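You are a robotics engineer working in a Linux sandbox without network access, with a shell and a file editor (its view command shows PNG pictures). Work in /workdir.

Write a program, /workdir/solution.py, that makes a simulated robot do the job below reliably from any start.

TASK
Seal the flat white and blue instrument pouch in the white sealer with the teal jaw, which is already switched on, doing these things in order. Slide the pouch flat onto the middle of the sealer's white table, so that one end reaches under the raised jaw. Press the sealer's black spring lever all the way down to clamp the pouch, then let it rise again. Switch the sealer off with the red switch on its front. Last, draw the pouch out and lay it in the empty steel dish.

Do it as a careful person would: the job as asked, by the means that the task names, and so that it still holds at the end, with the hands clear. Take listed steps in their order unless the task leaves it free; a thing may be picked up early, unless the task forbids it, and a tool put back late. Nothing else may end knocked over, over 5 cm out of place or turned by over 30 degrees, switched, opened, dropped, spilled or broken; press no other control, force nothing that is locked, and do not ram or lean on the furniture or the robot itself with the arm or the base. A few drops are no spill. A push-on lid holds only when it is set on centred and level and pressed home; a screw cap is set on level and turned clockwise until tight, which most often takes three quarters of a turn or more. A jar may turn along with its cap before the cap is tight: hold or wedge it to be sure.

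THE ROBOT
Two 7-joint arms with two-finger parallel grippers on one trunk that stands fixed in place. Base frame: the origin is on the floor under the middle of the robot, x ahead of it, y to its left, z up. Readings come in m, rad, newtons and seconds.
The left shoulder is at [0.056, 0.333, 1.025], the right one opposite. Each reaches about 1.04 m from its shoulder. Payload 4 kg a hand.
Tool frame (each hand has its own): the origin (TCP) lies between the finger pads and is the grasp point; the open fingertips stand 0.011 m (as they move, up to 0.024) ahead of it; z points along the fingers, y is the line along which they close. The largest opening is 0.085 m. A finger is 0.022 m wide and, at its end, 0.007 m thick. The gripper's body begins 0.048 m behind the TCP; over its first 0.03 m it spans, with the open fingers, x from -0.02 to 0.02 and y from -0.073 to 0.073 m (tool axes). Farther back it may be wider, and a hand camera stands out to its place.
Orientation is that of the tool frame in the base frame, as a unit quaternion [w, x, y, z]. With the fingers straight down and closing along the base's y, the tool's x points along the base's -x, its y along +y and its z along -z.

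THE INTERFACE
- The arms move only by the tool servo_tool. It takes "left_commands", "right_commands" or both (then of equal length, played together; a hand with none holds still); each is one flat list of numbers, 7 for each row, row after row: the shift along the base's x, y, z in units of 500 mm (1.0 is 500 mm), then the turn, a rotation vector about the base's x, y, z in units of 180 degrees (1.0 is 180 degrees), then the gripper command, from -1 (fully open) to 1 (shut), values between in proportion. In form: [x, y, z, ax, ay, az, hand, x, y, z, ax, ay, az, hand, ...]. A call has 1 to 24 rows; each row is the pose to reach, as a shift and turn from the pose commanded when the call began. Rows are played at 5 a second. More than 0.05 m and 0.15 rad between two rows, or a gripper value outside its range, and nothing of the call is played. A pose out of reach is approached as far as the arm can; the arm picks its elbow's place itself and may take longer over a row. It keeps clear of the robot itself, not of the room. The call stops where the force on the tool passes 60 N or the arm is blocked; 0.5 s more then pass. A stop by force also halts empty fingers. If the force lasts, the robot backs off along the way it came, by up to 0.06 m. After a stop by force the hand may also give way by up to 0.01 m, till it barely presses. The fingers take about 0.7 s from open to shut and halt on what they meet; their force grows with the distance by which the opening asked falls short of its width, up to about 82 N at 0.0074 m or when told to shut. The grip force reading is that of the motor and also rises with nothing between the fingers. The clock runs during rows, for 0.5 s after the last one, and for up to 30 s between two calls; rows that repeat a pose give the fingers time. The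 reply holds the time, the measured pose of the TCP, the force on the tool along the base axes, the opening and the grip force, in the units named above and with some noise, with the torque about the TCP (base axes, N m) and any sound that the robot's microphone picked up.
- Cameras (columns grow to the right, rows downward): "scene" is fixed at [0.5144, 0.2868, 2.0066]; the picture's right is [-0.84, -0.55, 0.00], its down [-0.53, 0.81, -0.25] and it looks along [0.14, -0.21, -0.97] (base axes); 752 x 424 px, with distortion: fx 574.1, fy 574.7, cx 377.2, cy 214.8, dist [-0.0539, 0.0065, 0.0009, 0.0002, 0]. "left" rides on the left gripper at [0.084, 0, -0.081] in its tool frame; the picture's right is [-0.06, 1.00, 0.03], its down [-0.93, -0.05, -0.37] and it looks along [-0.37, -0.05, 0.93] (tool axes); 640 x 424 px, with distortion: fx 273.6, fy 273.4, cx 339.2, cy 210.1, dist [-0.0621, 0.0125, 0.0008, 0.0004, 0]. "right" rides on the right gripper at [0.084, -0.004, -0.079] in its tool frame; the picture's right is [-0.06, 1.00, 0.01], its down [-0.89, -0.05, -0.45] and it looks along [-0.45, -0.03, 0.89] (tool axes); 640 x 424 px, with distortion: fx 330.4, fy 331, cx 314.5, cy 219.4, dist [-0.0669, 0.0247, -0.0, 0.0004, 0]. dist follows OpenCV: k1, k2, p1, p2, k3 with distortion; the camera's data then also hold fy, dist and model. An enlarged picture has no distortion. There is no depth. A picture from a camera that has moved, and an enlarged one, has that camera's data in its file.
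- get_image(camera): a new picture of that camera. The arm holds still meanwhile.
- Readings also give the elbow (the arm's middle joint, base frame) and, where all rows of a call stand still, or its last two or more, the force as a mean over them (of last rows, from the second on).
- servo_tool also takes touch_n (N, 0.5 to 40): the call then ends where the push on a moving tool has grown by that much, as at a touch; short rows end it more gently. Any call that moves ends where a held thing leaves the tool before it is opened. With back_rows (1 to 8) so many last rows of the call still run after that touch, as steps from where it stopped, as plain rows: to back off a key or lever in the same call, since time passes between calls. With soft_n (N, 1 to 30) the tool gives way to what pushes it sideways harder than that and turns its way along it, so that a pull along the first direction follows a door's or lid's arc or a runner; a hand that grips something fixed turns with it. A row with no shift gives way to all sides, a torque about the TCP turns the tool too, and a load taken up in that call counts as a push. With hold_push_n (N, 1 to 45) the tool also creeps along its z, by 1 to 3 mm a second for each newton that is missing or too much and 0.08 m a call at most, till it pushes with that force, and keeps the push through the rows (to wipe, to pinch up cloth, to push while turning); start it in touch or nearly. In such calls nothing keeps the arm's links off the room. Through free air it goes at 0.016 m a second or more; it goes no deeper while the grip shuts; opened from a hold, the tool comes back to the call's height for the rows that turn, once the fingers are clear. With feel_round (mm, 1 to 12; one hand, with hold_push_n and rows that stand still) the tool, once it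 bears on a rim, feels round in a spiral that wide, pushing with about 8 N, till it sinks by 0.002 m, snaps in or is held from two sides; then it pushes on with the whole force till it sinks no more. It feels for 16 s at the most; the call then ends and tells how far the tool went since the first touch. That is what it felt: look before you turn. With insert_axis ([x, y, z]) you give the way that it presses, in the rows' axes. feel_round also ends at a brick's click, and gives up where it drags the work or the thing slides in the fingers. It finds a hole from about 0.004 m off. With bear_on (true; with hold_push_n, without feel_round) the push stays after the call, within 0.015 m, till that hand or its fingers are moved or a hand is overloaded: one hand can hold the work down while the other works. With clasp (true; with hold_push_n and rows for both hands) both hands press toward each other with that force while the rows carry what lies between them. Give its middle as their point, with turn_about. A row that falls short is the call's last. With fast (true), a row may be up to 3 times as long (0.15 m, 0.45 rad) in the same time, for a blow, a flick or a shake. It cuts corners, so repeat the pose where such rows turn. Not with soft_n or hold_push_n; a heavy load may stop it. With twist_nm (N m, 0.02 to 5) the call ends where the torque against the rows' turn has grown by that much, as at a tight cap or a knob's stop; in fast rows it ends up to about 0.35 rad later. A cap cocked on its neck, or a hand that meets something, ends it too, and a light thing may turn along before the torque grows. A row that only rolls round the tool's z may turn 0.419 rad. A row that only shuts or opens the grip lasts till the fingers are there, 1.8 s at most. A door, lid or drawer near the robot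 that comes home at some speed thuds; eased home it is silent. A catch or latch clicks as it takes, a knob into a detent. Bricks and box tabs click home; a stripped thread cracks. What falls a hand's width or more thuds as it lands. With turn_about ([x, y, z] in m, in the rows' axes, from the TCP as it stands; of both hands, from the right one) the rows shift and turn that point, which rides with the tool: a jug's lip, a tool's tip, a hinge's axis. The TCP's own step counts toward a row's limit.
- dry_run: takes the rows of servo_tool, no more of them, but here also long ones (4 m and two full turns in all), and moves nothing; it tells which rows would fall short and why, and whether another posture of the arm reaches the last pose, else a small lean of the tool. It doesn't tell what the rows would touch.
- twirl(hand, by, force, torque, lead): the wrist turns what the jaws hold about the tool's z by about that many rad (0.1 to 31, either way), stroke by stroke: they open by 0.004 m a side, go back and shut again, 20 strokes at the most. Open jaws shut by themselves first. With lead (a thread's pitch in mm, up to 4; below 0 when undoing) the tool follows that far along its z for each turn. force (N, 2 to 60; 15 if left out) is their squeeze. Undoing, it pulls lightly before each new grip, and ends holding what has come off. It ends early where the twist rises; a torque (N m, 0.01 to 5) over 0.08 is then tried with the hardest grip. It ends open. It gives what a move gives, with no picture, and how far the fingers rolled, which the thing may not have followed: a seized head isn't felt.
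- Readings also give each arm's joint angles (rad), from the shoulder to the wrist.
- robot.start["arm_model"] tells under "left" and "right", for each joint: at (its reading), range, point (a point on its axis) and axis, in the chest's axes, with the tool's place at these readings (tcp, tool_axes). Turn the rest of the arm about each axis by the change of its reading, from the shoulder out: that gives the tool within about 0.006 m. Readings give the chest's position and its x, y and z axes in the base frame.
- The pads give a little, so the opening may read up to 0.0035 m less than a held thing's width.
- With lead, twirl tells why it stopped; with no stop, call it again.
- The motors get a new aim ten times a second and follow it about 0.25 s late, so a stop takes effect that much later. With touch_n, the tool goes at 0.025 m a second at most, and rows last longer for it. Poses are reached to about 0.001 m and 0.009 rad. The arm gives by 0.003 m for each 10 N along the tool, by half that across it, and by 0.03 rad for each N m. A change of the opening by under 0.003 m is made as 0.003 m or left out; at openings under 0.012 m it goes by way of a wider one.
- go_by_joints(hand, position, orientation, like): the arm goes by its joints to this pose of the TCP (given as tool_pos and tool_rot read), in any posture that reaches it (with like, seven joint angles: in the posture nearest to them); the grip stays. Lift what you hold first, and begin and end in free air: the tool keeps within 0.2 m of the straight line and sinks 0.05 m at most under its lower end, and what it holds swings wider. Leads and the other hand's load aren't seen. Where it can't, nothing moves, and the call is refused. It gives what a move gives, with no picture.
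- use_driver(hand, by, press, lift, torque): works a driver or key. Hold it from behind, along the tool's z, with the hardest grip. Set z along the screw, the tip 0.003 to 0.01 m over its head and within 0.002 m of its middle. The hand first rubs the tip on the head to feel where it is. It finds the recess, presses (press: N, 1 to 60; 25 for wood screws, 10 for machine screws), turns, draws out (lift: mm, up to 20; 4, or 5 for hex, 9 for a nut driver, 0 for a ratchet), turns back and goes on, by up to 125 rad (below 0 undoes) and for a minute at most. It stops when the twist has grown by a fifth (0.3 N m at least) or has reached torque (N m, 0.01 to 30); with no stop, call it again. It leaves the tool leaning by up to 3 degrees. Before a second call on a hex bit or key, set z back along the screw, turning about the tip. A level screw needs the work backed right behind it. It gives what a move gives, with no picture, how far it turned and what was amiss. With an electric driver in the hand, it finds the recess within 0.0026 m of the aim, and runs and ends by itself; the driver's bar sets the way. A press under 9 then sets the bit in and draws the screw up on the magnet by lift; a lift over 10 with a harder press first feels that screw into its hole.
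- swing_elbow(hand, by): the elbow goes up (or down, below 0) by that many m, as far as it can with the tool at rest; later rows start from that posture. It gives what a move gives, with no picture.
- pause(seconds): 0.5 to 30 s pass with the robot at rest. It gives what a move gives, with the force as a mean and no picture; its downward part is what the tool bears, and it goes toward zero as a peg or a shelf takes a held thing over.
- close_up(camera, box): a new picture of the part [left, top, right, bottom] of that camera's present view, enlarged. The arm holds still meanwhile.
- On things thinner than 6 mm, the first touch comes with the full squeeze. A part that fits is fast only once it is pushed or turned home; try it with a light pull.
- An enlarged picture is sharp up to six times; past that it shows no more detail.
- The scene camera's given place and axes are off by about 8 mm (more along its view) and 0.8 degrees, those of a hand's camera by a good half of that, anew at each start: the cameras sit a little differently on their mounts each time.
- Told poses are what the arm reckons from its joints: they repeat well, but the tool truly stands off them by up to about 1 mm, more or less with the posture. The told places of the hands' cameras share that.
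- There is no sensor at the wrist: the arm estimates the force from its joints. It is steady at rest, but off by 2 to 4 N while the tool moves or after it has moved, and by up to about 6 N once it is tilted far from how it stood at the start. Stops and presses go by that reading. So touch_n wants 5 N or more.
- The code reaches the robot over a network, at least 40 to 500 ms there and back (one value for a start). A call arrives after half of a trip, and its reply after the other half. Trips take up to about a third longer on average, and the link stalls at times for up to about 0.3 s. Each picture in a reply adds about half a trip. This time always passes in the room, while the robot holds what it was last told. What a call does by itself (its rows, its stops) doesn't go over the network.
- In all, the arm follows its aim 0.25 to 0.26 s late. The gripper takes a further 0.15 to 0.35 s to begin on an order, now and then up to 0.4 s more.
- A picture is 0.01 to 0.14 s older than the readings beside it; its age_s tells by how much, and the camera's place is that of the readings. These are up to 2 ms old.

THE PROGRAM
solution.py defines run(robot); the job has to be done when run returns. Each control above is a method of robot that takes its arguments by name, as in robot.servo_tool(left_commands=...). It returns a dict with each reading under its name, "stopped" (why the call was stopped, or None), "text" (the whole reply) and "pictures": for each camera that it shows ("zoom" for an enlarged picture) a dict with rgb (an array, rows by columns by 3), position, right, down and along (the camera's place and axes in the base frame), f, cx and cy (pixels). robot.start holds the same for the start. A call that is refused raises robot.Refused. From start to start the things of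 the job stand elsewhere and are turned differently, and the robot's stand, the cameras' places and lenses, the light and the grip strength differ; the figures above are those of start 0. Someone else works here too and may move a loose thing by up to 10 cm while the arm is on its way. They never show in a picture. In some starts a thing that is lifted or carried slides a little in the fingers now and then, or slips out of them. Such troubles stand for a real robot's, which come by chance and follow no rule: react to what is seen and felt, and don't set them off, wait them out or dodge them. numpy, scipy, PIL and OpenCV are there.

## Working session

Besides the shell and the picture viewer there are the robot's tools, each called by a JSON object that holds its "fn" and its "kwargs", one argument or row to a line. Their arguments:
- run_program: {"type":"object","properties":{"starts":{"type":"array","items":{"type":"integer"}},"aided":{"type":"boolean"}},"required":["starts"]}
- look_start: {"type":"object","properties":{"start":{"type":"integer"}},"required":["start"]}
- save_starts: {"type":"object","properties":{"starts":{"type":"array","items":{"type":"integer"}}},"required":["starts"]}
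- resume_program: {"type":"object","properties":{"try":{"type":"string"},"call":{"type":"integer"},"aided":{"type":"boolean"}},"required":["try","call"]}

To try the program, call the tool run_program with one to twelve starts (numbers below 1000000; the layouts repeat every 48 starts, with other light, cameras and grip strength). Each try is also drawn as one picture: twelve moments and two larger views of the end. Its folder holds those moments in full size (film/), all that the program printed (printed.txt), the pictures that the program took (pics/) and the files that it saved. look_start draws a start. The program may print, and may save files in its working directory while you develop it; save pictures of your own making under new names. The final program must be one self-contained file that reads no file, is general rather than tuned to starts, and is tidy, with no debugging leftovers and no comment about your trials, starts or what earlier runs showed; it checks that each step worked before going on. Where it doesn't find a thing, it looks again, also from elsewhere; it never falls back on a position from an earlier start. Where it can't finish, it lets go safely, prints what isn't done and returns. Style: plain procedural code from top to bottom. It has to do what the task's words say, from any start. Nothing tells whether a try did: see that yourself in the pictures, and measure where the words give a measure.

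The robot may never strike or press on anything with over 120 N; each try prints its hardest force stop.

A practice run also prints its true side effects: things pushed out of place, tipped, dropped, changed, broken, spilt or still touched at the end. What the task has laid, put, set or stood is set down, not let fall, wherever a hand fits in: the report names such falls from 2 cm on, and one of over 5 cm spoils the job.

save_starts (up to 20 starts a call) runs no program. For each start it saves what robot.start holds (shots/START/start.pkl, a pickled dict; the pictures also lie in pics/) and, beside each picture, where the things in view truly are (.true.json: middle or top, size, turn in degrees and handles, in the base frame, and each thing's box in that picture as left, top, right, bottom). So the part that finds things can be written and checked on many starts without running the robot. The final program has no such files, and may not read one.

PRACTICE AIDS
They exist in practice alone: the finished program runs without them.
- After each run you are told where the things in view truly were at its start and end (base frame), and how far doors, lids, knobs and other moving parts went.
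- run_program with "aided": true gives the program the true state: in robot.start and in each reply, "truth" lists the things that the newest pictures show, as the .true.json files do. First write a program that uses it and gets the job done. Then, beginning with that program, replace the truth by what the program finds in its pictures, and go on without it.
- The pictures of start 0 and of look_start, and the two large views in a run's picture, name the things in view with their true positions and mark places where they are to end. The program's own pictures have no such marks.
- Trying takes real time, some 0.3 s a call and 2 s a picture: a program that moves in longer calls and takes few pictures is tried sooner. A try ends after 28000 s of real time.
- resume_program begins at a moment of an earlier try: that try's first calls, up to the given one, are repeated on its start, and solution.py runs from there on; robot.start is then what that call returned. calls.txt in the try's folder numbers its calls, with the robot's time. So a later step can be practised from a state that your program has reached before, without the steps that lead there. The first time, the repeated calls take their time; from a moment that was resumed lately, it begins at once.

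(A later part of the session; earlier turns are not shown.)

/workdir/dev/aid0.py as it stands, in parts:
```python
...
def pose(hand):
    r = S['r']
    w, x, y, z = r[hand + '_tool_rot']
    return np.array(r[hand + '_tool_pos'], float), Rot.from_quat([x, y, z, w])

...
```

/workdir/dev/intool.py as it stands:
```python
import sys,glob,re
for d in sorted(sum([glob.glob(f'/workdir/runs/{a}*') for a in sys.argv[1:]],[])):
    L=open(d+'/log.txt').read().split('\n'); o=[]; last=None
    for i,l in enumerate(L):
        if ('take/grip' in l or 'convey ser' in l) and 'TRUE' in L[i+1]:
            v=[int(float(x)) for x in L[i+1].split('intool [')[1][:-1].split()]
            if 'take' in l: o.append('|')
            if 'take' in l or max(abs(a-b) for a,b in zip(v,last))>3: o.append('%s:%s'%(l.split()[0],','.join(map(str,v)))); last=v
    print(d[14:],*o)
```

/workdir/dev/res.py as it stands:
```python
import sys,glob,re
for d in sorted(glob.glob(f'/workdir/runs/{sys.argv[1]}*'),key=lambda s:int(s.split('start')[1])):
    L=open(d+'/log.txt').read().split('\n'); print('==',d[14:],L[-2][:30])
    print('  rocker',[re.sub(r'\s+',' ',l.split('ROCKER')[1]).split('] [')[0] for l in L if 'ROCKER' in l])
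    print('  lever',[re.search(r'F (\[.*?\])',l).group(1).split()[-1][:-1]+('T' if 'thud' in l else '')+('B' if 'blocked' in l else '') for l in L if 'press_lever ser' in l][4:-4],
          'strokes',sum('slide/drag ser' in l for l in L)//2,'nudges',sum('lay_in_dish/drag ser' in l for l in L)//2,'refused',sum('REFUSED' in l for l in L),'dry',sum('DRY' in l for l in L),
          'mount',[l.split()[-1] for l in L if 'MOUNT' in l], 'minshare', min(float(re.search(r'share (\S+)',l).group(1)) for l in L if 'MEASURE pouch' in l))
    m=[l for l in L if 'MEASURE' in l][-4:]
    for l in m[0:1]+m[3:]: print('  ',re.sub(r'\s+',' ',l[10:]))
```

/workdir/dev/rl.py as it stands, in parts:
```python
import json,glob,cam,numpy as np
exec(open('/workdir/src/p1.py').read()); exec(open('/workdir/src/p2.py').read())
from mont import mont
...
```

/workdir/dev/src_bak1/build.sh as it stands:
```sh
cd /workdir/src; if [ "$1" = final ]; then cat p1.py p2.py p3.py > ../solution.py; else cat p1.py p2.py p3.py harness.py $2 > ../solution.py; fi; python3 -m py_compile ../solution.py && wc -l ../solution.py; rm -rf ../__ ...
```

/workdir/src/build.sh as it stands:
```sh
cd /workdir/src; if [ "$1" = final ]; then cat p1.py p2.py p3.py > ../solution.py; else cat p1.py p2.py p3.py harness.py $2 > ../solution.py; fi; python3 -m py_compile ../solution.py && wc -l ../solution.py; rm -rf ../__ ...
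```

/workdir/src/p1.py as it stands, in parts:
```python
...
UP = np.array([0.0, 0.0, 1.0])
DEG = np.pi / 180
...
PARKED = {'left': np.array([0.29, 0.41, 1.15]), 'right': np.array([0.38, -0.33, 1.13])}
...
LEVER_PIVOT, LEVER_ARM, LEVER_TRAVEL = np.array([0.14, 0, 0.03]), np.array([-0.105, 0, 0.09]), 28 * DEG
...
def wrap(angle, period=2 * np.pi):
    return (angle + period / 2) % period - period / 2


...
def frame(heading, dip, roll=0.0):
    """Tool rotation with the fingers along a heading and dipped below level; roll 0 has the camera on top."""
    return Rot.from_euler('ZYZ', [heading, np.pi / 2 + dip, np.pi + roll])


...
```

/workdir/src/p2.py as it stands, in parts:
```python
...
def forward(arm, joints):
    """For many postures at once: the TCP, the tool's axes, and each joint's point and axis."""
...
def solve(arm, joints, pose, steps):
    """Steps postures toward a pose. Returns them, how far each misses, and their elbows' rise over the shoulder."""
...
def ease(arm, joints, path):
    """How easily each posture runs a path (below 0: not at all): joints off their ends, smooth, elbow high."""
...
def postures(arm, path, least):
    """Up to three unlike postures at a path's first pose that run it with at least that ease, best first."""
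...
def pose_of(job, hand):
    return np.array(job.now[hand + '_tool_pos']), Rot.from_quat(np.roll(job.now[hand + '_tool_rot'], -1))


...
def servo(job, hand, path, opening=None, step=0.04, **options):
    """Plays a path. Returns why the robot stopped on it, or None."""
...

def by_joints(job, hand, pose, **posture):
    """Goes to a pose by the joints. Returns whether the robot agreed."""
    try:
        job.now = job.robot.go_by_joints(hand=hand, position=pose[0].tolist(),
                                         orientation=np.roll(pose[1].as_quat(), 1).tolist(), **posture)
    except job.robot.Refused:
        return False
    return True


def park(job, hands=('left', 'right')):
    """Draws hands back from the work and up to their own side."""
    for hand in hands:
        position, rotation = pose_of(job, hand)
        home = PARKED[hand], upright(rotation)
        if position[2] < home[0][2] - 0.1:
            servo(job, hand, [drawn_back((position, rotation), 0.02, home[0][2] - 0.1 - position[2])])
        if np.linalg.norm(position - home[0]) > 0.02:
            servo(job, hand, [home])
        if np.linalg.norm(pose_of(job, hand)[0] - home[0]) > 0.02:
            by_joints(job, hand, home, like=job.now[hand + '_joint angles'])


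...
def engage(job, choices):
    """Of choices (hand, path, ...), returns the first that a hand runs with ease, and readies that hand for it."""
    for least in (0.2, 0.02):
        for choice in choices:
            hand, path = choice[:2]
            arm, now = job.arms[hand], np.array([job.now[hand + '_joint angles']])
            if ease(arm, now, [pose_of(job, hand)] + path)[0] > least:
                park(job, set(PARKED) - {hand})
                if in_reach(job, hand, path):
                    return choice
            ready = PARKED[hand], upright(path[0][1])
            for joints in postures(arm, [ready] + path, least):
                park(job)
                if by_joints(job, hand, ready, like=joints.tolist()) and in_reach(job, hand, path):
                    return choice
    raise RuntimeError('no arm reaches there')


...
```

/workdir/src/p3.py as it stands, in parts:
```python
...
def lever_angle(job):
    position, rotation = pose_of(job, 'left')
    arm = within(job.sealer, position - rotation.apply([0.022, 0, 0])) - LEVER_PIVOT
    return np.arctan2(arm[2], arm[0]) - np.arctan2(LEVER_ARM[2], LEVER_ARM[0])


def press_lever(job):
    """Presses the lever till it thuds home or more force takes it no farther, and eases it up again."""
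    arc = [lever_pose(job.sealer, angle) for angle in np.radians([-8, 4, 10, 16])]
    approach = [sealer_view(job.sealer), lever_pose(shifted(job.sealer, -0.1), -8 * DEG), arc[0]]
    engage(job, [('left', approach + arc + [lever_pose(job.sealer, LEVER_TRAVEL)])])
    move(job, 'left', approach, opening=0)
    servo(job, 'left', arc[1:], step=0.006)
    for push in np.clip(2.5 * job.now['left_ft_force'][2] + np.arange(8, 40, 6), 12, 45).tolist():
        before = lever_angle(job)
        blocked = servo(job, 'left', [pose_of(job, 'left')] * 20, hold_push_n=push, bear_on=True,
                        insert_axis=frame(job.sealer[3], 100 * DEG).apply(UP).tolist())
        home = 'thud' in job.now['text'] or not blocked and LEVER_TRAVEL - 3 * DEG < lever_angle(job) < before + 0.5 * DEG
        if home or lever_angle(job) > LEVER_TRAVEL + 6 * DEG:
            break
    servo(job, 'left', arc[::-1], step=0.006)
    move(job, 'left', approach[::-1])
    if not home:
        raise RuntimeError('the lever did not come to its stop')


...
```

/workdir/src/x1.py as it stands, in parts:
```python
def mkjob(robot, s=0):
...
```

```bash
cd /workdir; python3 - <<'E'
p='/workdir/src/p3.py'; s=open(p).read()
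a=s.index("    for push in np.clip(2.5"); b=s.index("    servo(job, 'left', arc[::-1]")
s=s[:a]+'''    for push in np.clip(2.5 * np.linalg.norm(job.now['left_ft_force']) + np.arange(2, 45, 6), 12, 45).tolist():
        before = lever_angle(job)
        blocked = servo(job, 'left', [pose_of(job, 'left')] * 20, hold_push_n=push,
                        insert_axis=frame(job.sealer[3], 100 * DEG).apply(UP).tolist())
        angle = lever_angle(job)
        stalled = push == 45 if blocked else LEVER_TRAVEL - 3 * DEG < angle < before + 0.5 * DEG
        home = stalled or 'thud' in job.now['text']
        if home or angle > LEVER_TRAVEL + 6 * DEG:
            break
'''+s[b:]
open(p,'w').write(s)
E
cat runs/029_start13/printed.txt; grep -h REFUSED runs/0*/log.txt | sed -E 's/^[0-9]+ \S+ //' | cut -c1-250 | sort | uniq -c
```

```text
spot [0.29 0.41 1.15]
ok  0.4 -0.2 0.6 1.7 0.1 1.6 0.1 -> 1.1 -0.4 0.9 1.7 0.3 1.7 -0.3
ok  1.0 -0.4 0.8 1.7 0.3 1.7 -0.2 -> 0.9 -0.4 0.8 1.7 0.3 1.7 2.0
ok  0.9 -0.4 0.8 1.7 0.3 1.7 2.0 -> 0.6 -0.3 0.7 1.7 0.2 1.7 -2.6
ok  0.5 -0.2 0.6 1.7 0.1 1.7 -2.6 -> -0.1 -0.2 0.2 1.7 0.0 1.6 0.7
ok  -0.0 -0.2 0.2 1.7 0.0 1.6 0.7 -> -0.1 -0.2 0.2 1.7 0.0 1.6 -1.7
ok  -0.2 -0.2 0.1 1.7 0.0 1.6 -1.7 -> -1.1 -0.2 -0.6 1.7 -0.1 1.6 0.2
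ok  -1.0 -0.2 -0.5 1.7 -0.1 1.6 0.2 -> 0.6 -0.3 0.7 1.7 0.2 1.7 2.9
ok  0.6 -0.3 0.7 1.7 0.2 1.7 2.9 -> 1.0 -0.4 0.8 1.7 0.3 1.7 -0.4
ok  0.9 -0.3 0.8 1.7 0.2 1.7 -0.3 -> -1.1 -0.2 -0.6 1.7 -0.1 1.6 1.6
ok  -1.0 -0.2 -0.5 1.7 -0.1 1.6 1.5 -> 1.0 -0.4 0.8 1.7 0.3 1.7 1.1
ok  1.0 -0.4 0.8 1.7 0.3 1.7 1.1 -> 1.0 -0.4 0.8 1.7 0.3 1.7 0.2
ok  1.0 -0.4 0.8 1.7 0.3 1.7 0.2 -> -0.1 -0.2 0.2 1.7 0.0 1.6 0.9
ok  -0.1 -0.2 0.2 1.7 0.0 1.6 0.9 -> -1.1 -0.2 -0.6 1.7 -0.1 1.6 2.3
ok  -1.1 -0.2 -0.6 1.7 -0.1 1.6 2.3 -> -0.0 -0.2 0.2 1.7 0.0 1.6 -1.2
spot [0.4  0.3  1.15]
ok  0.1 0.1 -0.0 1.5 0.0 1.6 -1.6 -> 1.0 0.1 1.0 1.5 -0.1 1.6 1.3
ok  0.9 0.1 0.9 1.5 -0.1 1.6 1.3 -> 1.3 0.2 1.5 1.5 -0.2 1.6 -2.7
ok  1.3 0.2 1.5 1.5 -0.2 1.6 -2.7 -> 1.3 0.2 1.5 1.5 -0.2 1.6 -2.6
ok  1.3 0.2 1.5 1.5 -0.2 1.6 -2.6 -> 1.1 0.1 1.1 1.5 -0.1 1.6 -0.2
ok  1.1 0.1 1.1 1.5 -0.1 1.6 -0.2 -> -0.8 0.2 -1.0 1.4 0.1 1.6 1.1
ok  -0.8 0.1 -1.0 1.4 0.1 1.6 1.1 -> 1.3 0.1 1.5 1.5 -0.1 1.6 -2.7
ok  1.3 0.1 1.4 1.5 -0.1 1.6 -2.7 -> 0.1 0.1 -0.0 1.5 0.0 1.6 -0.2
ok  0.2 0.1 0.1 1.5 -0.0 1.6 -0.2 -> 0.1 0.1 -0.0 1.5 -0.0 1.6 -0.8
ok  0.2 0.1 0.1 1.5 -0.0 1.6 -0.8 -> 1.0 0.1 1.0 1.5 -0.1 1.6 -1.7
ok  0.9 0.1 0.9 1.5 -0.1 1.6 -1.7 -> 1.3 0.1 1.4 1.5 -0.1 1.6 -2.4
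NO  1.3 0.1 1.4 1.5 -0.1 1.6 -2.4 -> 1.3 0.4 1.8 1.5 2.8 -1.7 0.0
ok  1.3 0.1 1.4 1.5 -0.1 1.6 -2.4 -> -0.8 0.2 -1.1 1.4 0.2 1.6 -0.0
ok  -0.8 0.2 -1.0 1.4 0.1 1.6 0.0 -> -0.8 0.2 -1.0 1.4 0.1 1.6 2.4
ok  -0.8 0.2 -1.0 1.4 0.1 1.6 2.4 -> 1.0 0.1 1.0 1.5 -0.1 1.6 -2.1
spot [0.46 0.22 1.22]
NO  0.8 0.4 1.0 1.0 -0.3 1.9 -2.1 -> 0.7 0.3 0.8 1.0 2.9 -1.9 2.5
ok  0.8 0.4 1.0 1.0 -0.3 1.9 -2.1 -> 0.3 0.3 -0.0 1.0 0.0 1.9 -2.3
ok  0.3 0.3 0.1 1.0 -0.0 1.9 -2.3 -> -0.2 0.4 -0.8 0.9 -2.9 -1.9 2.6
ok  -0.2 0.4 -0.8 0.9 -2.9 -1.9 2.6 -> -0.2 0.4 -0.7 0.9 -2.9 -1.9 1.2
ok  -0.2 0.4 -0.8 0.9 -2.9 -1.9 1.2 -> -0.1 0.3 -0.6 0.9 -2.9 -1.9 -1.5
NO  -0.1 0.3 -0.6 0.9 -2.9 -1.9 -1.5 -> 0.7 0.3 0.7 1.0 2.9 -1.9 2.0
NO  -0.1 0.3 -0.6 0.9 -2.9 -1.9 -1.5 -> 0.7 0.3 0.8 1.0 2.9 -1.9 1.4
ok  -0.1 0.3 -0.6 0.9 -2.9 -1.9 -1.5 -> 0.3 0.3 -0.0 1.0 0.0 1.9 -2.1
NO  0.2 0.3 -0.1 1.0 0.0 1.9 -2.1 -> -0.1 0.4 -0.7 0.9 -2.9 -1.9 -1.8
ok  0.2 0.3 -0.1 1.0 0.0 1.9 -2.1 -> 0.3 0.3 -0.0 1.0 0.0 1.9 -2.4
NO  0.3 0.3 -0.0 1.0 0.0 1.9 -2.4 -> 0.7 0.3 0.7 1.0 2.9 -1.9 0.9
ok  0.3 0.3 -0.0 1.0 0.0 1.9 -2.4 -> 0.9 0.4 1.0 1.0 -0.3 1.9 0.2
ok  0.8 0.3 1.0 1.0 -0.3 1.9 0.2 -> 0.8 0.3 0.9 1.0 2.9 -1.9 -1.8
ok  0.8 0.3 0.9 1.0 2.9 -1.9 -1.8 -> 0.3 0.3 0.0 1.0 -0.0 1.9 -1.1
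     79 go_by_joints REFUSED it found no way there; nothing moved
      1 servo_tool REFUSED row 1 steps farther than a row can; nothing moved
```

```bash
cd /workdir; grep -l "steps farther" runs/0*/log.txt; grep -B3 -m2 "REFUSED" runs/028_start13/log.txt | cut -c1-220; grep -c REFUSED runs/02*/log.txt | grep -v ':0'; grep -B4 "steps farther" runs/0*/log.txt | cut -c1-250
```

```text
runs/017_start0/log.txt
198 seal_pouch/insert_pouch/find/look get_image scene P [0.862, 0.233, 0.908] 2.0 0 [0.904, 0.913] D [0.692, -0.153, 0.862] -128.0
199 seal_pouch/insert_pouch/find/look_closely close_up scene P [0.862, 0.233, 0.908] 2.0 0 [0.904, 0.913] D [0.692, -0.153, 0.862] -128.0
   MEASURE dish [ 0.7013 -0.173   0.8537] hd 52.3 sc 1.015 tilt 0.0 0.0 share 1.00 err [  9.3 -20.   -0.3] 0.3
199 seal_pouch/insert_pouch/slide/ready_stroke/engage/by_joints go_by_joints REFUSED it found no way there; nothing moved
199 seal_pouch/insert_pouch/slide/ready_stroke/engage/by_joints go_by_joints REFUSED it found no way there; nothing moved
runs/020_start1/log.txt:3
runs/020_start2/log.txt:4
runs/020_start31/log.txt:6
runs/020_start4/log.txt:3
runs/020_start5/log.txt:2
runs/022_start10/log.txt:2
runs/022_start21/log.txt:1
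runs/022_start31/log.txt:1
runs/022_start7/log.txt:18
runs/022_start8/log.txt:1
runs/028_start0/log.txt:2
runs/028_start11/log.txt:2
runs/028_start12/log.txt:4
runs/028_start13/log.txt:12
runs/029_start13/log.txt:6
runs/017_start0/log.txt-8  ser l 360.0 [0.5654, -0.1085, 1.0305] F [0.8, 0.8, 0.5] o 0.0461 0.1 q [0.7, 0.6, 0.4, 1.3, 2.2, -1.1, -0.2]  
runs/017_start0/log.txt-9  ser l 364.4 [0.5808, -0.1984, 0.9474] F [0.2, 2.0, -0.3] o 0.0328 0.1 q [0.8, 1.2, 1.1, 0.0, 2.1, -1.8, -2.3]   row 12 (row 12: joint 4 at its end (1 is at the shoulder); short by 0.006 m and 0.07 rad)
runs/017_start0/log.txt-10 touch ser l 365.3 [0.5797, -0.1995, 0.9447] F [-0.9, 0.2, 0.1] o 0.0328 0.1 q [0.8, 1.2, 1.1, 0.0, 2.1, -1.8, -2.3]   row 1 (row 1: joint 4 at its end (1 is at the shoulder); short by 0.006 m and 0.035 rad)
runs/017_start0/log.txt-11 touch ser l 366.9 [0.5796, -0.1991, 0.9371] F [0.3, -0.2, -0.5] o 0.0328 0.1 q [0.8, 1.2, 1.2, 0.0, 2.0, -1.8, -2.3]   row 4 (row 4: joint 4 at its end (1 is at the shoulder); short by 0.003 m and 0.017 rad)
runs/017_start0/log.txt:12 touch servo_tool REFUSED row 1 steps farther than a row can; nothing moved
--
runs/017_start0/log.txt-    return self._answer()
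runs/017_start0/log.txt-           ~~~~~~~~~~~~^^
runs/017_start0/log.txt-    raise Refused(got["refused"])
runs/017_start0/log.txt:Refused: row 1 steps farther than a row can; nothing moved
```

```bash
cd /workdir; python3 - <<'E'
p='/workdir/src/p2.py'; s=open(p).read()
a=s.index("def by_joints"); b=s.index("def park")
s=s[:a]+'''def by_joints(job, hand, pose, joints):
    """Goes to a pose by the joints, in the posture nearest to a given one. Returns whether the robot agreed."""
    try:
        job.now = job.robot.go_by_joints(hand=hand, position=pose[0].tolist(), like=list(map(float, joints)),
                                         orientation=np.roll(pose[1].as_quat(), 1).tolist())
    except job.robot.Refused:
        return False
    return True


def change_posture(job, hand, pose, joints):
    """Like by_joints(), but by way of a straight wrist where the robot finds no way to bend it over at once."""
    if by_joints(job, hand, pose, joints):
        return True
    halfway = (joints + job.now[hand + '_joint angles']) / 2 * [1, 1, 1, 1, 1, 0, 1]
    tcp, tool, _, _ = forward(job.arms[hand], halfway[None])
    return by_joints(job, hand, (tcp[0], Rot.from_matrix(tool[0])), halfway) and by_joints(job, hand, pose, joints)


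'''+s[b:]
s=s.replace("by_joints(job, hand, home, like=job.now[hand + '_joint angles'])","by_joints(job, hand, home, job.now[hand + '_joint angles'])")
s=s.replace("if by_joints(job, hand, ready, like=joints.tolist()) and in_reach","if change_posture(job, hand, ready, joints) and in_reach")
open(p,'w').write(s)
E
cat > src/x3.py <<'E'

def _run(robot):
    job = mkjob(robot)
    rng = np.random.default_rng(1)
    for hand in ('left', 'right'):
        arm = job.arms[hand]
        for i in range(10):
            ready = PARKED[hand], frame(rng.uniform(-3, 3), 90 * DEG)
            P = postures(arm, [ready, (np.array([.55, .2 if hand == 'left' else -.2, 1.05]), ready[1])], .02)
            q0 = np.array(job.now[hand + '_joint angles'])
            P = [q for q in P if abs(q[4] - q0[4]) > 2]
            if not P: continue
            q = P[rng.integers(len(P))]; n = robot.n
            print('ok ' if change_posture(job, hand, ready, q) else 'NO ', robot.n - n, *q0.round(1), '->', *q.round(1))
            park(job)
E
cat src/xb.py src/x3.py > src/x1.py; sh src/build.sh dev x1.py
```

```text
1108 ../solution.py
```

{"fn": "resume_program", "kwargs": {
  "try": "028_start13",
  "call": 199,
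  "aided": true
}}

```text
start 13: the program ran to its end; ended at 422 s after 5 calls; force stops 0; side effects: none; picture: runs/031_start13/film.png
truly, at the start (base frame, m): instrument pouch middle [0.674, 0.346, 0.858], turned -41.0 degrees; sealer table top [0.872, 0.232, 0.904], turned -88.0 degrees; sealer lever middle [0.933, 0.234, 0.979], turned to -0.0 degrees (shut 0.0, open 28.0); pouch sealer power switch middle [0.767, 0.153, 0.882], turned to 12.0 degrees (shut -12.0, open 12.0); instrument dish middle [0.692, -0.153, 0.862], turned -128.0 degrees; autoclave vent valve middle [0.614, 0.593, 0.939], turned to 0.0 degrees (shut 0.0, open 90.0); autoclave door middle [0.628, 0.794, 0.995], turned to 0.0 degrees (shut 0.0, open 105.0)
truly, at the end (base frame, m): instrument pouch middle [0.561, 0.061, 0.858], turned -88.0 degrees; sealer table top [0.858, 0.233, 0.904], turned -88.0 degrees; sealer lever middle [0.919, 0.235, 0.979], turned to -0.0 degrees (shut 0.0, open 28.0); pouch sealer power switch middle [0.752, 0.155, 0.882], turned to 12.0 degrees (shut -12.0, open 12.0); instrument dish middle [0.692, -0.153, 0.862], turned -128.0 degrees; autoclave vent valve middle [0.614, 0.593, 0.939], turned to 0.0 degrees (shut 0.0, open 90.0)
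truly, parts that move: sealer lever turns from 0 (shut) to 28 (open) degrees: -0 at the start, -0 to 21.2 on the way, -0 at the end; pouch sealer power switch turns from -12 (shut) to 12 (open) degrees: 12 at the start, 12 to 12 on the way, 12 at the end; autoclave vent valve turns from 0 (shut) to 90 (open) degrees: 0 at the start, 0 to 0 on the way, 0 at the end; autoclave door turns from 0 (shut) to 105 (open) degrees: 0 at the start, 0 to 0 on the way, 0 at the end; cleaning drawer slides from 0 (shut) to 450 (open) mm: 0 at the start, 0 to 0 on the way, 0 at the end; ultrasonic bath lid turns from 0 (shut) to 100 (open) degrees: -0 at the start, -0 to -0 on the way, -0 at the end
ok  1 0.8 -0.4 0.7 1.7 -2.9 -1.6 3.0 -> 1.1 -0.4 0.9 1.7 0.3 1.7 -0.3
ok  1 1.0 -0.4 0.8 1.7 0.3 1.7 -0.2 -> -1.9 -0.4 -0.9 1.7 2.8 -1.8 0.7
ok  1 -1.8 -0.4 -0.9 1.7 2.8 -1.7 0.6 -> 1.0 -0.4 0.9 1.7 0.3 1.7 -1.7
```

```bash
cd /workdir; cat > src/x3.py <<'E'

def _run(robot):
    job = mkjob(robot)
    rng = np.random.default_rng(1)
    for hand in ('left', 'right'):
        arm = job.arms[hand]
        for i in range(16):
            ready = PARKED[hand], frame(rng.uniform(-3, 3), 90 * DEG)
            q0 = np.array(job.now[hand + '_joint angles'])
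            seeds = rng.uniform(*arm['range'].T, (300, 7)) * [0.5, 0.5, 0.5, 1, 1, 1, 1]
            J = wrap(solve(arm, seeds, ready, 30)[0]); r = ease(arm, J, [ready, ready])
            P = [q for q, e in zip(J, r) if abs(q[4] - q0[4]) > 2 and e > 0.1]
            if not P: continue
            q = P[rng.integers(len(P))]; n = robot.n
            print('ok ' if change_posture(job, hand, ready, q) else 'NO ', robot.n - n, *q0.round(1), '->', *q.round(1))
            park(job)
E
cat src/xb.py src/x3.py > src/x1.py; sh src/build.sh dev x1.py
```

```text
1109 ../solution.py
```

{"fn": "resume_program", "kwargs": {
  "try": "028_start13",
  "call": 199,
  "aided": true
}}

```text
start 13: the program ran to its end; ended at 786 s after 79 calls; force stops 0; side effects: none; picture: runs/032_start13/film.png
truly, at the start (base frame, m): instrument pouch middle [0.674, 0.346, 0.858], turned -41.0 degrees; sealer table top [0.872, 0.232, 0.904], turned -88.0 degrees; sealer lever middle [0.933, 0.234, 0.979], turned to -0.0 degrees (shut 0.0, open 28.0); pouch sealer power switch middle [0.767, 0.153, 0.882], turned to 12.0 degrees (shut -12.0, open 12.0); instrument dish middle [0.692, -0.153, 0.862], turned -128.0 degrees; autoclave vent valve middle [0.614, 0.593, 0.939], turned to 0.0 degrees (shut 0.0, open 90.0); autoclave door middle [0.628, 0.794, 0.995], turned to 0.0 degrees (shut 0.0, open 105.0)
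truly, at the end (base frame, m): instrument pouch middle [0.561, 0.061, 0.858], turned -88.0 degrees; sealer table top [0.858, 0.233, 0.904], turned -88.0 degrees; sealer lever middle [0.919, 0.235, 0.979], turned to -0.0 degrees (shut 0.0, open 28.0); pouch sealer power switch middle [0.752, 0.155, 0.882], turned to 12.0 degrees (shut -12.0, open 12.0); instrument dish middle [0.692, -0.153, 0.862], turned -128.0 degrees; autoclave vent valve middle [0.614, 0.593, 0.939], turned to 0.0 degrees (shut 0.0, open 90.0)
truly, parts that move: sealer lever turns from 0 (shut) to 28 (open) degrees: -0 at the start, -0 to -0 on the way, -0 at the end; pouch sealer power switch turns from -12 (shut) to 12 (open) degrees: 12 at the start, 12 to 12 on the way, 12 at the end; autoclave vent valve turns from 0 (shut) to 90 (open) degrees: 0 at the start, 0 to 0 on the way, 0 at the end; autoclave door turns from 0 (shut) to 105 (open) degrees: 0 at the start, 0 to 0 on the way, 0 at the end; ultrasonic bath lid turns from 0 (shut) to 100 (open) degrees: -0 at the start, -0 to -0 on the way, -0 at the end
ok  2 0.8 -0.4 0.7 1.7 -2.9 -1.6 3.0 -> 1.0 -0.4 0.9 1.7 0.3 1.7 -0.2
ok  2 1.0 -0.4 0.8 1.7 0.3 1.7 -0.2 -> 1.2 -0.5 0.9 1.7 -2.8 -1.8 -1.9
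ok  2 1.1 -0.4 0.9 1.7 -2.8 -1.7 -1.8 -> -0.1 -0.2 0.2 1.7 0.0 1.6 2.0
ok  2 -0.1 -0.2 0.2 1.7 0.0 1.6 2.0 -> 0.9 -0.3 0.8 1.7 -2.9 -1.7 -2.9
ok  2 0.8 -0.3 0.8 1.7 -2.9 -1.7 -2.9 -> -0.7 -0.2 -0.3 1.7 -0.0 1.6 -0.5
ok  2 -0.7 -0.2 -0.2 1.7 -0.0 1.6 -0.5 -> -2.2 -0.7 -0.8 1.7 2.6 -1.9 -2.1
ok  2 -2.2 -0.6 -0.8 1.7 2.7 -1.9 -2.1 -> 1.0 -0.4 0.8 1.7 -2.9 -1.7 2.3
ok  2 1.0 -0.4 0.8 1.7 -2.9 -1.7 2.3 -> 1.3 0.5 2.3 1.7 2.8 -1.8 2.6
NO  0 1.3 0.5 2.3 1.7 2.8 -1.8 2.6 -> -1.8 -0.4 -0.9 1.7 -0.3 1.7 -2.8
ok  2 1.3 0.5 2.3 1.7 2.8 -1.8 2.6 -> -0.1 -0.2 0.2 1.7 0.0 1.6 1.0
ok  2 -0.1 -0.2 0.2 1.7 0.0 1.6 1.0 -> 0.6 -0.3 0.7 1.7 -3.0 -1.7 -0.7
ok  2 0.6 -0.3 0.7 1.7 -3.0 -1.7 -0.7 -> -0.1 -0.2 0.2 1.7 0.0 1.6 -1.1
ok  2 -0.1 -0.2 0.2 1.7 0.0 1.6 -1.1 -> 1.0 -0.4 0.9 1.7 -2.8 -1.7 2.1
ok  2 1.1 -0.4 0.9 1.7 -2.8 -1.7 2.1 -> -2.0 0.4 -2.2 1.7 0.3 1.7 -0.1
ok  2 -1.9 0.4 -2.1 1.7 0.3 1.7 -0.1 -> 0.7 -0.3 0.7 1.7 -3.0 -1.7 1.0
ok  2 0.6 -0.3 0.7 1.7 -3.0 -1.7 1.0 -> 0.4 -0.2 0.6 1.7 0.1 1.6 2.5
ok  1 -0.1 0.0 -0.1 1.6 -0.0 1.6 0.0 -> -1.2 0.4 -1.7 1.6 -2.8 -1.6 2.7
ok  2 -1.2 0.4 -1.7 1.6 -2.7 -1.6 2.6 -> 1.5 0.2 1.8 1.6 3.0 -1.6 -0.6
ok  2 1.5 0.2 1.8 1.6 2.9 -1.6 -0.5 -> 0.6 -0.0 0.6 1.6 0.0 1.6 -2.7
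ok  2 0.8 -0.0 0.8 1.6 0.0 1.6 -2.7 -> -1.9 -0.2 -1.6 1.5 3.0 -1.6 -2.1
ok  1 -1.9 -0.3 -1.5 1.5 2.9 -1.6 -2.0 -> -1.0 0.8 -2.0 1.6 0.7 1.9 2.9
ok  1 -1.0 0.8 -2.1 1.6 0.7 1.9 2.9 -> 1.9 -0.5 1.2 1.6 -2.6 -1.7 2.2
ok  1 1.9 -0.6 1.2 1.6 -2.6 -1.7 2.2 -> 2.0 0.0 2.1 1.6 -0.0 1.6 -1.5
ok  2 1.9 0.0 2.0 1.6 -0.0 1.6 -1.5 -> 1.3 0.5 2.0 1.6 2.7 -1.7 0.3
ok  2 1.3 0.5 1.9 1.6 2.7 -1.7 0.3 -> 2.0 -0.7 1.1 1.6 -2.5 -1.8 -0.0
ok  1 2.0 -0.6 1.1 1.6 -2.6 -1.8 0.0 -> 0.1 0.0 0.1 1.6 -0.0 1.6 -1.5
ok  2 0.4 0.0 0.4 1.6 -0.0 1.5 -1.5 -> -2.0 -0.6 -1.2 1.6 2.6 -1.8 -2.1
ok  1 -2.0 -0.6 -1.2 1.6 2.6 -1.8 -2.1 -> 1.7 0.1 1.8 1.6 -0.1 1.6 -0.6
ok  1 1.6 0.1 1.8 1.6 -0.1 1.6 -0.5 -> 2.1 -0.8 1.0 1.6 -2.4 -1.9 -2.7
ok  1 2.0 -0.7 1.1 1.6 -2.5 -1.8 -2.5 -> -1.2 0.4 -1.7 1.5 0.4 1.6 -1.5
ok  2 -1.2 0.3 -1.7 1.6 0.3 1.6 -1.5 -> 1.6 -0.2 1.4 1.6 -2.9 -1.6 -2.7
ok  1 1.6 -0.2 1.4 1.6 -3.0 -1.6 -2.6 -> 0.8 -0.0 0.8 1.6 0.0 1.6 1.8
```

```bash
cd /workdir; sh src/build.sh
```

```text
1073 ../solution.py
```

{"fn": "run_program", "kwargs": {
  "starts": [7,10,13,21,15,16],
  "aided": true
}}

```text
start 7: the program ran to its end; ended at 460 s after 198 calls; force stops 0; side effects: none; picture: runs/033_start7/film.png
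truly, at the start (base frame, m): instrument pouch middle [0.55, 0.195, 0.864], turned -49.0 degrees; sealer table top [0.853, 0.154, 0.909], turned -90.0 degrees; sealer lever middle [0.914, 0.155, 0.985], turned to -0.0 degrees (shut 0.0, open 28.0); pouch sealer power switch middle [0.745, 0.079, 0.888], turned to 12.0 degrees (shut -12.0, open 12.0); instrument dish middle [0.559, -0.093, 0.868], turned 47.0 degrees; autoclave start button middle [0.613, 0.499, 1.03], slid to -0.0 (shut 0.0, open 0.003); autoclave power switch middle [0.612, 0.549, 1.029], turned to -12.0 degrees (shut -12.0, open 12.0); autoclave vent valve middle [0.606, 0.524, 0.945], turned to 0.0 degrees (shut 0.0, open 90.0)
truly, at the end (base frame, m): instrument pouch middle [0.568, -0.082, 0.868], turned -43.0 degrees; sealer table top [0.853, 0.154, 0.909], turned -90.0 degrees; sealer lever middle [0.914, 0.155, 0.985], turned to -0.0 degrees (shut 0.0, open 28.0); pouch sealer power switch middle [0.745, 0.079, 0.887], turned to -12.0 degrees (shut -12.0, open 12.0); instrument dish middle [0.568, -0.083, 0.868], turned 47.0 degrees; autoclave vent valve middle [0.606, 0.524, 0.945], turned to 0.0 degrees (shut 0.0, open 90.0)
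truly, parts that move: sealer lever turns from 0 (shut) to 28 (open) degrees: -0 at the start, -0 to 27.4 on the way, -0 at the end; pouch sealer power switch turns from -12 (shut) to 12 (open) degrees: 12 at the start, -12 to 12 on the way, -12 at the end; autoclave start button slides from 0 (shut) to 3 (open) mm: -0 at the start, -0 to -0 on the way, -0 at the end; autoclave power switch turns from -12 (shut) to 12 (open) degrees: -12 at the start, -12 to -12 on the way, -12 at the end; autoclave vent valve turns from 0 (shut) to 90 (open) degrees: 0 at the start, 0 to 0 on the way, 0 at the end; cleaning drawer slides from 0 (shut) to 450 (open) mm: 0 at the start, 0 to 0 on the way, 0 at the end; ultrasonic bath lid turns from 0 (shut) to 100 (open) degrees: -0 at the start, -0 to -0 on the way, -0 at the end; ultrasonic bath start button slides from 0 (shut) to 3 (open) mm: -0 at the start, -0 to -0 on the way, -0 at the end

start 10: the program ran to its end; ended at 396 s after 187 calls; force stops 0; side effects: none; picture: runs/033_start10/film.png
truly, at the start (base frame, m): instrument pouch middle [0.648, 0.361, 0.868], turned 107.0 degrees; sealer table top [0.872, 0.193, 0.913], turned -87.0 degrees; sealer lever middle [0.933, 0.196, 0.988], turned to -0.0 degrees (shut 0.0, open 28.0); pouch sealer power switch middle [0.767, 0.114, 0.891], turned to 12.0 degrees (shut -12.0, open 12.0); instrument dish middle [0.623, -0.161, 0.871], turned -141.0 degrees; autoclave vent valve middle [0.61, 0.552, 0.948], turned to 0.0 degrees (shut 0.0, open 90.0); autoclave door middle [0.622, 0.753, 1.004], turned to 0.0 degrees (shut 0.0, open 105.0)
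truly, at the end (base frame, m): instrument pouch middle [0.624, -0.157, 0.872], turned 129.0 degrees; sealer table top [0.872, 0.193, 0.913], turned -87.0 degrees; sealer lever middle [0.933, 0.196, 0.988], turned to -0.0 degrees (shut 0.0, open 28.0); pouch sealer power switch middle [0.767, 0.114, 0.891], turned to -12.0 degrees (shut -12.0, open 12.0); instrument dish middle [0.625, -0.16, 0.871], turned -141.0 degrees; autoclave vent valve middle [0.61, 0.552, 0.948], turned to 0.0 degrees (shut 0.0, open 90.0); sponge middle [0.734, -0.349, 0.879]
truly, parts that move: sealer lever turns from 0 (shut) to 28 (open) degrees: -0 at the start, -0 to 27.4 on the way, -0 at the end; pouch sealer power switch turns from -12 (shut) to 12 (open) degrees: 12 at the start, -12 to 12 on the way, -12 at the end; autoclave vent valve turns from 0 (shut) to 90 (open) degrees: 0 at the start, 0 to 0 on the way, 0 at the end; autoclave door turns from 0 (shut) to 105 (open) degrees: 0 at the start, 0 to 0 on the way, 0 at the end; cleaning drawer slides from 0 (shut) to 450 (open) mm: 0 at the start, 0 to 0 on the way, 0 at the end; ultrasonic bath lid turns from 0 (shut) to 100 (open) degrees: -0 at the start, -0 to -0 on the way, -0 at the end; ultrasonic bath start button slides from 0 (shut) to 3 (open) mm: -0 at the start, -0 to -0 on the way, -0 at the end; glove drawer slides from 0 (shut) to 450 (open) mm: 0 at the start, 0 to 0 on the way, 0 at the end

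start 13: the program ran to its end; ended at 380 s after 185 calls; force stops 0; side effects: none; picture: runs/033_start13/film.png
truly, at the start (base frame, m): instrument pouch middle [0.674, 0.346, 0.858], turned -41.0 degrees; sealer table top [0.872, 0.232, 0.904], turned -88.0 degrees; sealer lever middle [0.933, 0.234, 0.979], turned to -0.0 degrees (shut 0.0, open 28.0); pouch sealer power switch middle [0.767, 0.153, 0.882], turned to 12.0 degrees (shut -12.0, open 12.0); instrument dish middle [0.692, -0.153, 0.862], turned -128.0 degrees; autoclave vent valve middle [0.614, 0.593, 0.939], turned to 0.0 degrees (shut 0.0, open 90.0); autoclave door middle [0.628, 0.794, 0.995], turned to 0.0 degrees (shut 0.0, open 105.0)
truly, at the end (base frame, m): instrument pouch middle [0.689, -0.149, 0.862], turned -38.0 degrees; sealer table top [0.87, 0.231, 0.904], turned -88.0 degrees; sealer lever middle [0.931, 0.233, 0.979], turned to -0.0 degrees (shut 0.0, open 28.0); pouch sealer power switch middle [0.764, 0.153, 0.881], turned to -12.0 degrees (shut -12.0, open 12.0); instrument dish middle [0.692, -0.153, 0.862], turned -128.0 degrees; autoclave vent valve middle [0.614, 0.593, 0.939], turned to 0.0 degrees (shut 0.0, open 90.0)
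truly, parts that move: sealer lever turns from 0 (shut) to 28 (open) degrees: -0 at the start, -0 to 16.7 on the way, -0 at the end; pouch sealer power switch turns from -12 (shut) to 12 (open) degrees: 12 at the start, -12 to 12 on the way, -12 at the end; autoclave vent valve turns from 0 (shut) to 90 (open) degrees: 0 at the start, 0 to 0 on the way, 0 at the end; autoclave door turns from 0 (shut) to 105 (open) degrees: 0 at the start, 0 to 0 on the way, 0 at the end; cleaning drawer slides from 0 (shut) to 450 (open) mm: 0 at the start, 0 to 0 on the way, 0 at the end; ultrasonic bath lid turns from 0 (shut) to 100 (open) degrees: -0 at the start, -0 to -0 on the way, -0 at the end; ultrasonic bath start button slides from 0 (shut) to 3 (open) mm: -0 at the start, -0 to -0 on the way, -0 at the end; glove drawer slides from 0 (shut) to 450 (open) mm: 0 at the start, 0 to 0 on the way, 0 at the end

start 21: the program ran to its end; ended at 360 s after 178 calls; force stops 0; side effects: none; picture: runs/033_start21/film.png
truly, at the start (base frame, m): instrument pouch middle [0.741, 0.285, 0.857], turned 173.0 degrees; sealer table top [0.902, 0.064, 0.903], turned -94.0 degrees; sealer lever middle [0.963, 0.059, 0.978], turned to -0.0 degrees (shut 0.0, open 28.0); pouch sealer power switch middle [0.788, -0.003, 0.881], turned to 12.0 degrees (shut -12.0, open 12.0); instrument dish middle [0.71, -0.231, 0.861], turned 132.0 degrees; autoclave power switch middle [0.694, 0.476, 1.022], turned to -12.0 degrees (shut -12.0, open 12.0); autoclave start button middle [0.69, 0.426, 1.023], slid to -0.0 (shut 0.0, open 0.003)
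truly, at the end (base frame, m): instrument pouch middle [0.713, -0.235, 0.861], turned 42.0 degrees; sealer table top [0.899, 0.064, 0.903], turned -94.0 degrees; sealer lever middle [0.96, 0.059, 0.978], turned to -0.0 degrees (shut 0.0, open 28.0); pouch sealer power switch middle [0.785, -0.003, 0.88], turned to -12.0 degrees (shut -12.0, open 12.0); instrument dish middle [0.712, -0.233, 0.861], turned 132.0 degrees; sponge middle [0.648, -0.498, 0.869]
truly, parts that move: sealer lever turns from 0 (shut) to 28 (open) degrees: -0 at the start, -0 to 18.3 on the way, -0 at the end; pouch sealer power switch turns from -12 (shut) to 12 (open) degrees: 12 at the start, -12 to 12 on the way, -12 at the end; autoclave power switch turns from -12 (shut) to 12 (open) degrees: -12 at the start, -12 to -12 on the way, -12 at the end; autoclave start button slides from 0 (shut) to 3 (open) mm: -0 at the start, -0 to -0 on the way, -0 at the end; cleaning drawer slides from 0 (shut) to 450 (open) mm: 0 at the start, 0 to 0 on the way, 0 at the end; autoclave vent valve turns from 0 (shut) to 90 (open) degrees: 0 at the start, 0 to 0 on the way, 0 at the end; ultrasonic bath lid turns from 0 (shut) to 100 (open) degrees: -0 at the start, -0 to -0 on the way, -0 at the end; ultrasonic bath start button slides from 0 (shut) to 3 (open) mm: -0 at the start, -0 to -0 on the way, -0 at the end

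start 15: the program ran to its end; ended at 372 s after 180 calls; force stops 0; side effects: none; picture: runs/033_start15/film.png
truly, at the start (base frame, m): instrument pouch middle [0.647, 0.189, 0.859], turned -106.0 degrees; sealer table top [0.86, 0.214, 0.904], turned -89.0 degrees; sealer lever middle [0.921, 0.215, 0.98], turned to -0.0 degrees (shut 0.0, open 28.0); pouch sealer power switch middle [0.753, 0.136, 0.883], turned to 12.0 degrees (shut -12.0, open 12.0); instrument dish middle [0.617, -0.156, 0.863], turned 176.0 degrees; autoclave start button middle [0.613, 0.553, 1.025], slid to -0.0 (shut 0.0, open 0.003)
truly, at the end (base frame, m): instrument pouch middle [0.622, -0.152, 0.863], turned -94.0 degrees; sealer table top [0.86, 0.214, 0.904], turned -89.0 degrees; sealer lever middle [0.921, 0.215, 0.98], turned to -0.0 degrees (shut 0.0, open 28.0); pouch sealer power switch middle [0.753, 0.136, 0.882], turned to -12.0 degrees (shut -12.0, open 12.0); instrument dish middle [0.62, -0.157, 0.863], turned 176.0 degrees; sponge middle [0.636, -0.367, 0.871]; autoclave vent valve middle [0.606, 0.578, 0.94], turned to 0.0 degrees (shut 0.0, open 90.0)
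truly, parts that move: sealer lever turns from 0 (shut) to 28 (open) degrees: -0 at the start, -0 to 18.6 on the way, -0 at the end; pouch sealer power switch turns from -12 (shut) to 12 (open) degrees: 12 at the start, -12 to 12 on the way, -12 at the end; autoclave start button slides from 0 (shut) to 3 (open) mm: -0 at the start, -0 to -0 on the way, -0 at the end; autoclave power switch turns from -12 (shut) to 12 (open) degrees: -12 at the start, -12 to -12 on the way, -12 at the end; autoclave vent valve turns from 0 (shut) to 90 (open) degrees: 0 at the start, 0 to 0 on the way, 0 at the end; cleaning drawer slides from 0 (shut) to 450 (open) mm: 0 at the start, 0 to 0 on the way, 0 at the end; ultrasonic bath lid turns from 0 (shut) to 100 (open) degrees: -0 at the start, -0 to -0 on the way, -0 at the end; ultrasonic bath start button slides from 0 (shut) to 3 (open) mm: -0 at the start, -0 to -0 on the way, -0 at the end

start 16: the program ran to its end; ended at 349 s after 166 calls; force stops 0; side effects: none; picture: runs/033_start16/film.png
truly, at the start (base frame, m): instrument pouch middle [0.594, 0.079, 0.861], turned -160.0 degrees; sealer table top [0.832, 0.216, 0.906], turned -88.0 degrees; sealer lever middle [0.893, 0.217, 0.981], turned to -0.0 degrees (shut 0.0, open 28.0); pouch sealer power switch middle [0.726, 0.137, 0.884], turned to 12.0 degrees (shut -12.0, open 12.0); instrument dish middle [0.602, -0.188, 0.864], turned -24.0 degrees; autoclave start button middle [0.581, 0.553, 1.026], slid to -0.0 (shut 0.0, open 0.003); autoclave power switch middle [0.579, 0.603, 1.026], turned to -12.0 degrees (shut -12.0, open 12.0); autoclave vent valve middle [0.574, 0.578, 0.941], turned to 0.0 degrees (shut 0.0, open 90.0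)
truly, at the end (base frame, m): instrument pouch middle [0.613, -0.193, 0.865], turned -114.0 degrees; sealer table top [0.832, 0.216, 0.906], turned -88.0 degrees; sealer lever middle [0.893, 0.218, 0.981], turned to -0.0 degrees (shut 0.0, open 28.0); pouch sealer power switch middle [0.726, 0.137, 0.884], turned to -12.0 degrees (shut -12.0, open 12.0); instrument dish middle [0.612, -0.192, 0.864], turned -24.0 degrees; autoclave vent valve middle [0.574, 0.578, 0.941], turned to 0.0 degrees (shut 0.0, open 90.0); sponge middle [0.718, -0.375, 0.872]
truly, parts that move: sealer lever turns from 0 (shut) to 28 (open) degrees: -0 at the start, -0 to 27.4 on the way, -0 at the end; pouch sealer power switch turns from -12 (shut) to 12 (open) degrees: 12 at the start, -12 to 12 on the way, -12 at the end; autoclave start button slides from 0 (shut) to 3 (open) mm: -0 at the start, -0 to -0 on the way, -0 at the end; autoclave power switch turns from -12 (shut) to 12 (open) degrees: -12 at the start, -12 to -12 on the way, -12 at the end; autoclave vent valve turns from 0 (shut) to 90 (open) degrees: 0 at the start, 0 to 0 on the way, 0 at the end; cleaning drawer slides from 0 (shut) to 450 (open) mm: 0 at the start, 0 to 0 on the way, 0 at the end; ultrasonic bath lid turns from 0 (shut) to 100 (open) degrees: -0 at the start, -0 to -0 on the way, -0 at the end; ultrasonic bath start button slides from 0 (shut) to 3 (open) mm: -0 at the start, -0 to -0 on the way, -0 at the end
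```

```bash
cd /workdir; python3 dev/res.py 033; cat runs/033*/printed.txt; for s in 13 15 16; do grep -A1 "seal_pouch/look" runs/033_start$s/log.txt | tail -1;  grep -A2 "seal_pouch/look" runs/033_start$s/log.txt | tail -1; done; python3 dev/intool.py 033
```

```text
== 033_start7 cpu 14.100587569
  rocker [' [-0.0008 0.0345] 12.0 [0.746, 0.079, 0.887]', ' [-0.0012 0.0245] -12.0 [0.746, 0.079, 0.887]']
  lever [] strokes 8 nudges 0 refused 2 dry 0 mount ['1.00', '1.00'] minshare 0.98
    dish [ 0.5564 -0.0933 0.8593] hd 47.5 sc 0.991 tilt 0.0 0.0 share 0.83 err [-11.6 -10.3 -0.7] 0.5
    pouch [ 0.5671 -0.0823 0.8654] hd 47.3 sc 0.991 tilt 0.4 0.3 share 1.00 err [-0.9 -0.3 1.4] 0.3
== 033_start10 cpu 13.636294857
  rocker [' [0.0004 0.0375] 12.0 [0.768, 0.114, 0.891]', ' [0.0003 0.0255] -12.0 [0.768, 0.114, 0.891]']
  lever [] strokes 8 nudges 0 refused 1 dry 0 mount ['0.97', '0.97'] minshare 0.99
    dish [ 0.6233 -0.16 0.8649] hd 38.5 sc 0.981 tilt 0.0 0.0 share 0.99 err [-1.7 -0. 1.9] -0.5
    pouch [ 0.6247 -0.1567 0.8698] hd 218.5 sc 0.989 tilt 0.3 -0.0 share 1.00 err [0.7 0.3 2.8] -0.5
== 033_start13 cpu 13.226259653
  rocker [' [-0.0003 0.0385] 12.0 [0.765, 0.153, 0.882]', ' [-0.0003 0.0255] -12.0 [0.765, 0.153, 0.882]']
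  lever [] strokes 7 nudges 0 refused 1 dry 0 mount ['1.00', '0.94'] minshare 0.99
    dish [ 0.6905 -0.1531 0.8539] hd 51.5 sc 0.991 tilt 0.0 0.0 share 1.00 err [-1.5 -0.1 -0.1] -0.5
    pouch [ 0.6891 -0.1495 0.8547] hd 51.7 sc 1.013 tilt 0.0 0.1 share 1.00 err [ 0.1 -0.5 -3.3] -0.3
== 033_start15 cpu 12.946968008999999
  rocker [' [-0.0002 0.037 ] 12.0 [0.755, 0.136, 0.882]', ' [-0. 0.025] -12.0 [0.755, 0.136, 0.882]']
  lever [] strokes 6 nudges 0 refused 1 dry 0 mount ['1.00', '1.00'] minshare 0.98
    dish [ 0.6188 -0.1553 0.8542] hd 176.2 sc 0.999 tilt 0.0 0.0 share 0.85 err [-1.2 1.7 -0.8] 0.2
    pouch [ 0.6214 -0.1517 0.859 ] hd -3.8 sc 0.999 tilt 0.7 0.1 share 1.00 err [-0.6 0.3 0. ] 0.2
== 033_start16 cpu 12.526255799
  rocker [' [0.0008 0.037 ] 12.0 [0.727, 0.137, 0.884]', ' [0.0011 0.0255] -12.0 [0.727, 0.137, 0.884]']
  lever [] strokes 5 nudges 0 refused 2 dry 0 mount ['1.00', '1.00'] minshare 0.98
    dish [ 0.5983 -0.1865 0.857 ] hd 156.1 sc 0.990 tilt 0.0 0.0 share 0.82 err [-13.7 5.5 1. ] 0.1
    pouch [ 0.6127 -0.1935 0.8586] hd -23.9 sc 1.005 tilt -0.3 -0.2 share 1.00 err [-0.3 -0.5 -1.4] 0.1
== 033_start21 cpu 14.026437613999999
  rocker [' [-0.0001 0.038 ] 12.0 [0.786, -0.003, 0.881]', ' [0.0002 0.0255] -12.0 [0.786, -0.003, 0.881]']
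  lever [] strokes 6 nudges 0 refused 1 dry 0 mount ['1.00', '1.00'] minshare 1.0
    dish [ 0.7119 -0.2322 0.8524] hd 131.2 sc 1.002 tilt 0.0 0.0 share 1.00 err [-0.1 0.8 -0.6] -0.8
    pouch [ 0.7133 -0.235 0.8574] hd 131.5 sc 1.003 tilt -1.9 0.5 share 1.00 err [ 0.3 -0. 0.4] -0.5
   MEASURE sealer [0.8709 0.2315 0.904 ] hd 1.7 sc 1.001 tilt 0.0 0.0 share 0.77 err [ 0.9  0.5 -0. ] -0.3
   MEASURE pouch [0.8698 0.2312 0.904 ] hd 2.4 sc 1.013 tilt 0.0 0.0 share 0.99 err [ 2.8  0.2 -0. ] 0.4
   MEASURE sealer [0.8584 0.2143 0.9041] hd 1.4 sc 0.997 tilt 0.0 0.0 share 0.86 err [-1.6  0.3  0.1] 0.4
   MEASURE pouch [0.8563 0.2139 0.9041] hd 1.7 sc 0.999 tilt 0.0 0.0 share 0.98 err [ 0.3 -0.1 -0.9] -0.3
   MEASURE sealer [0.8307 0.2151 0.907 ] hd 1.7 sc 0.998 tilt 0.0 0.0 share 0.73 err [-1.3 -0.9  1. ] -0.3
   MEASURE pouch [0.8294 0.2147 0.907 ] hd 2.6 sc 1.005 tilt 0.0 0.0 share 0.98 err [ 1.4 -0.3  1. ] -0.4
033_start10 | 86:-1,-4,90 | 166:1,3,91
033_start13 | 92:-2,-5,93 | 160:-1,5,90
033_start15 | 79:0,-5,93 | 159:0,-4,93
033_start16 | 75:0,-4,94 78:0,-4,100 | 144:-1,-5,91
033_start21 | 91:2,4,96 | 157:1,-4,95
033_start7 | 83:-1,-4,93 | 172:1,4,93
```

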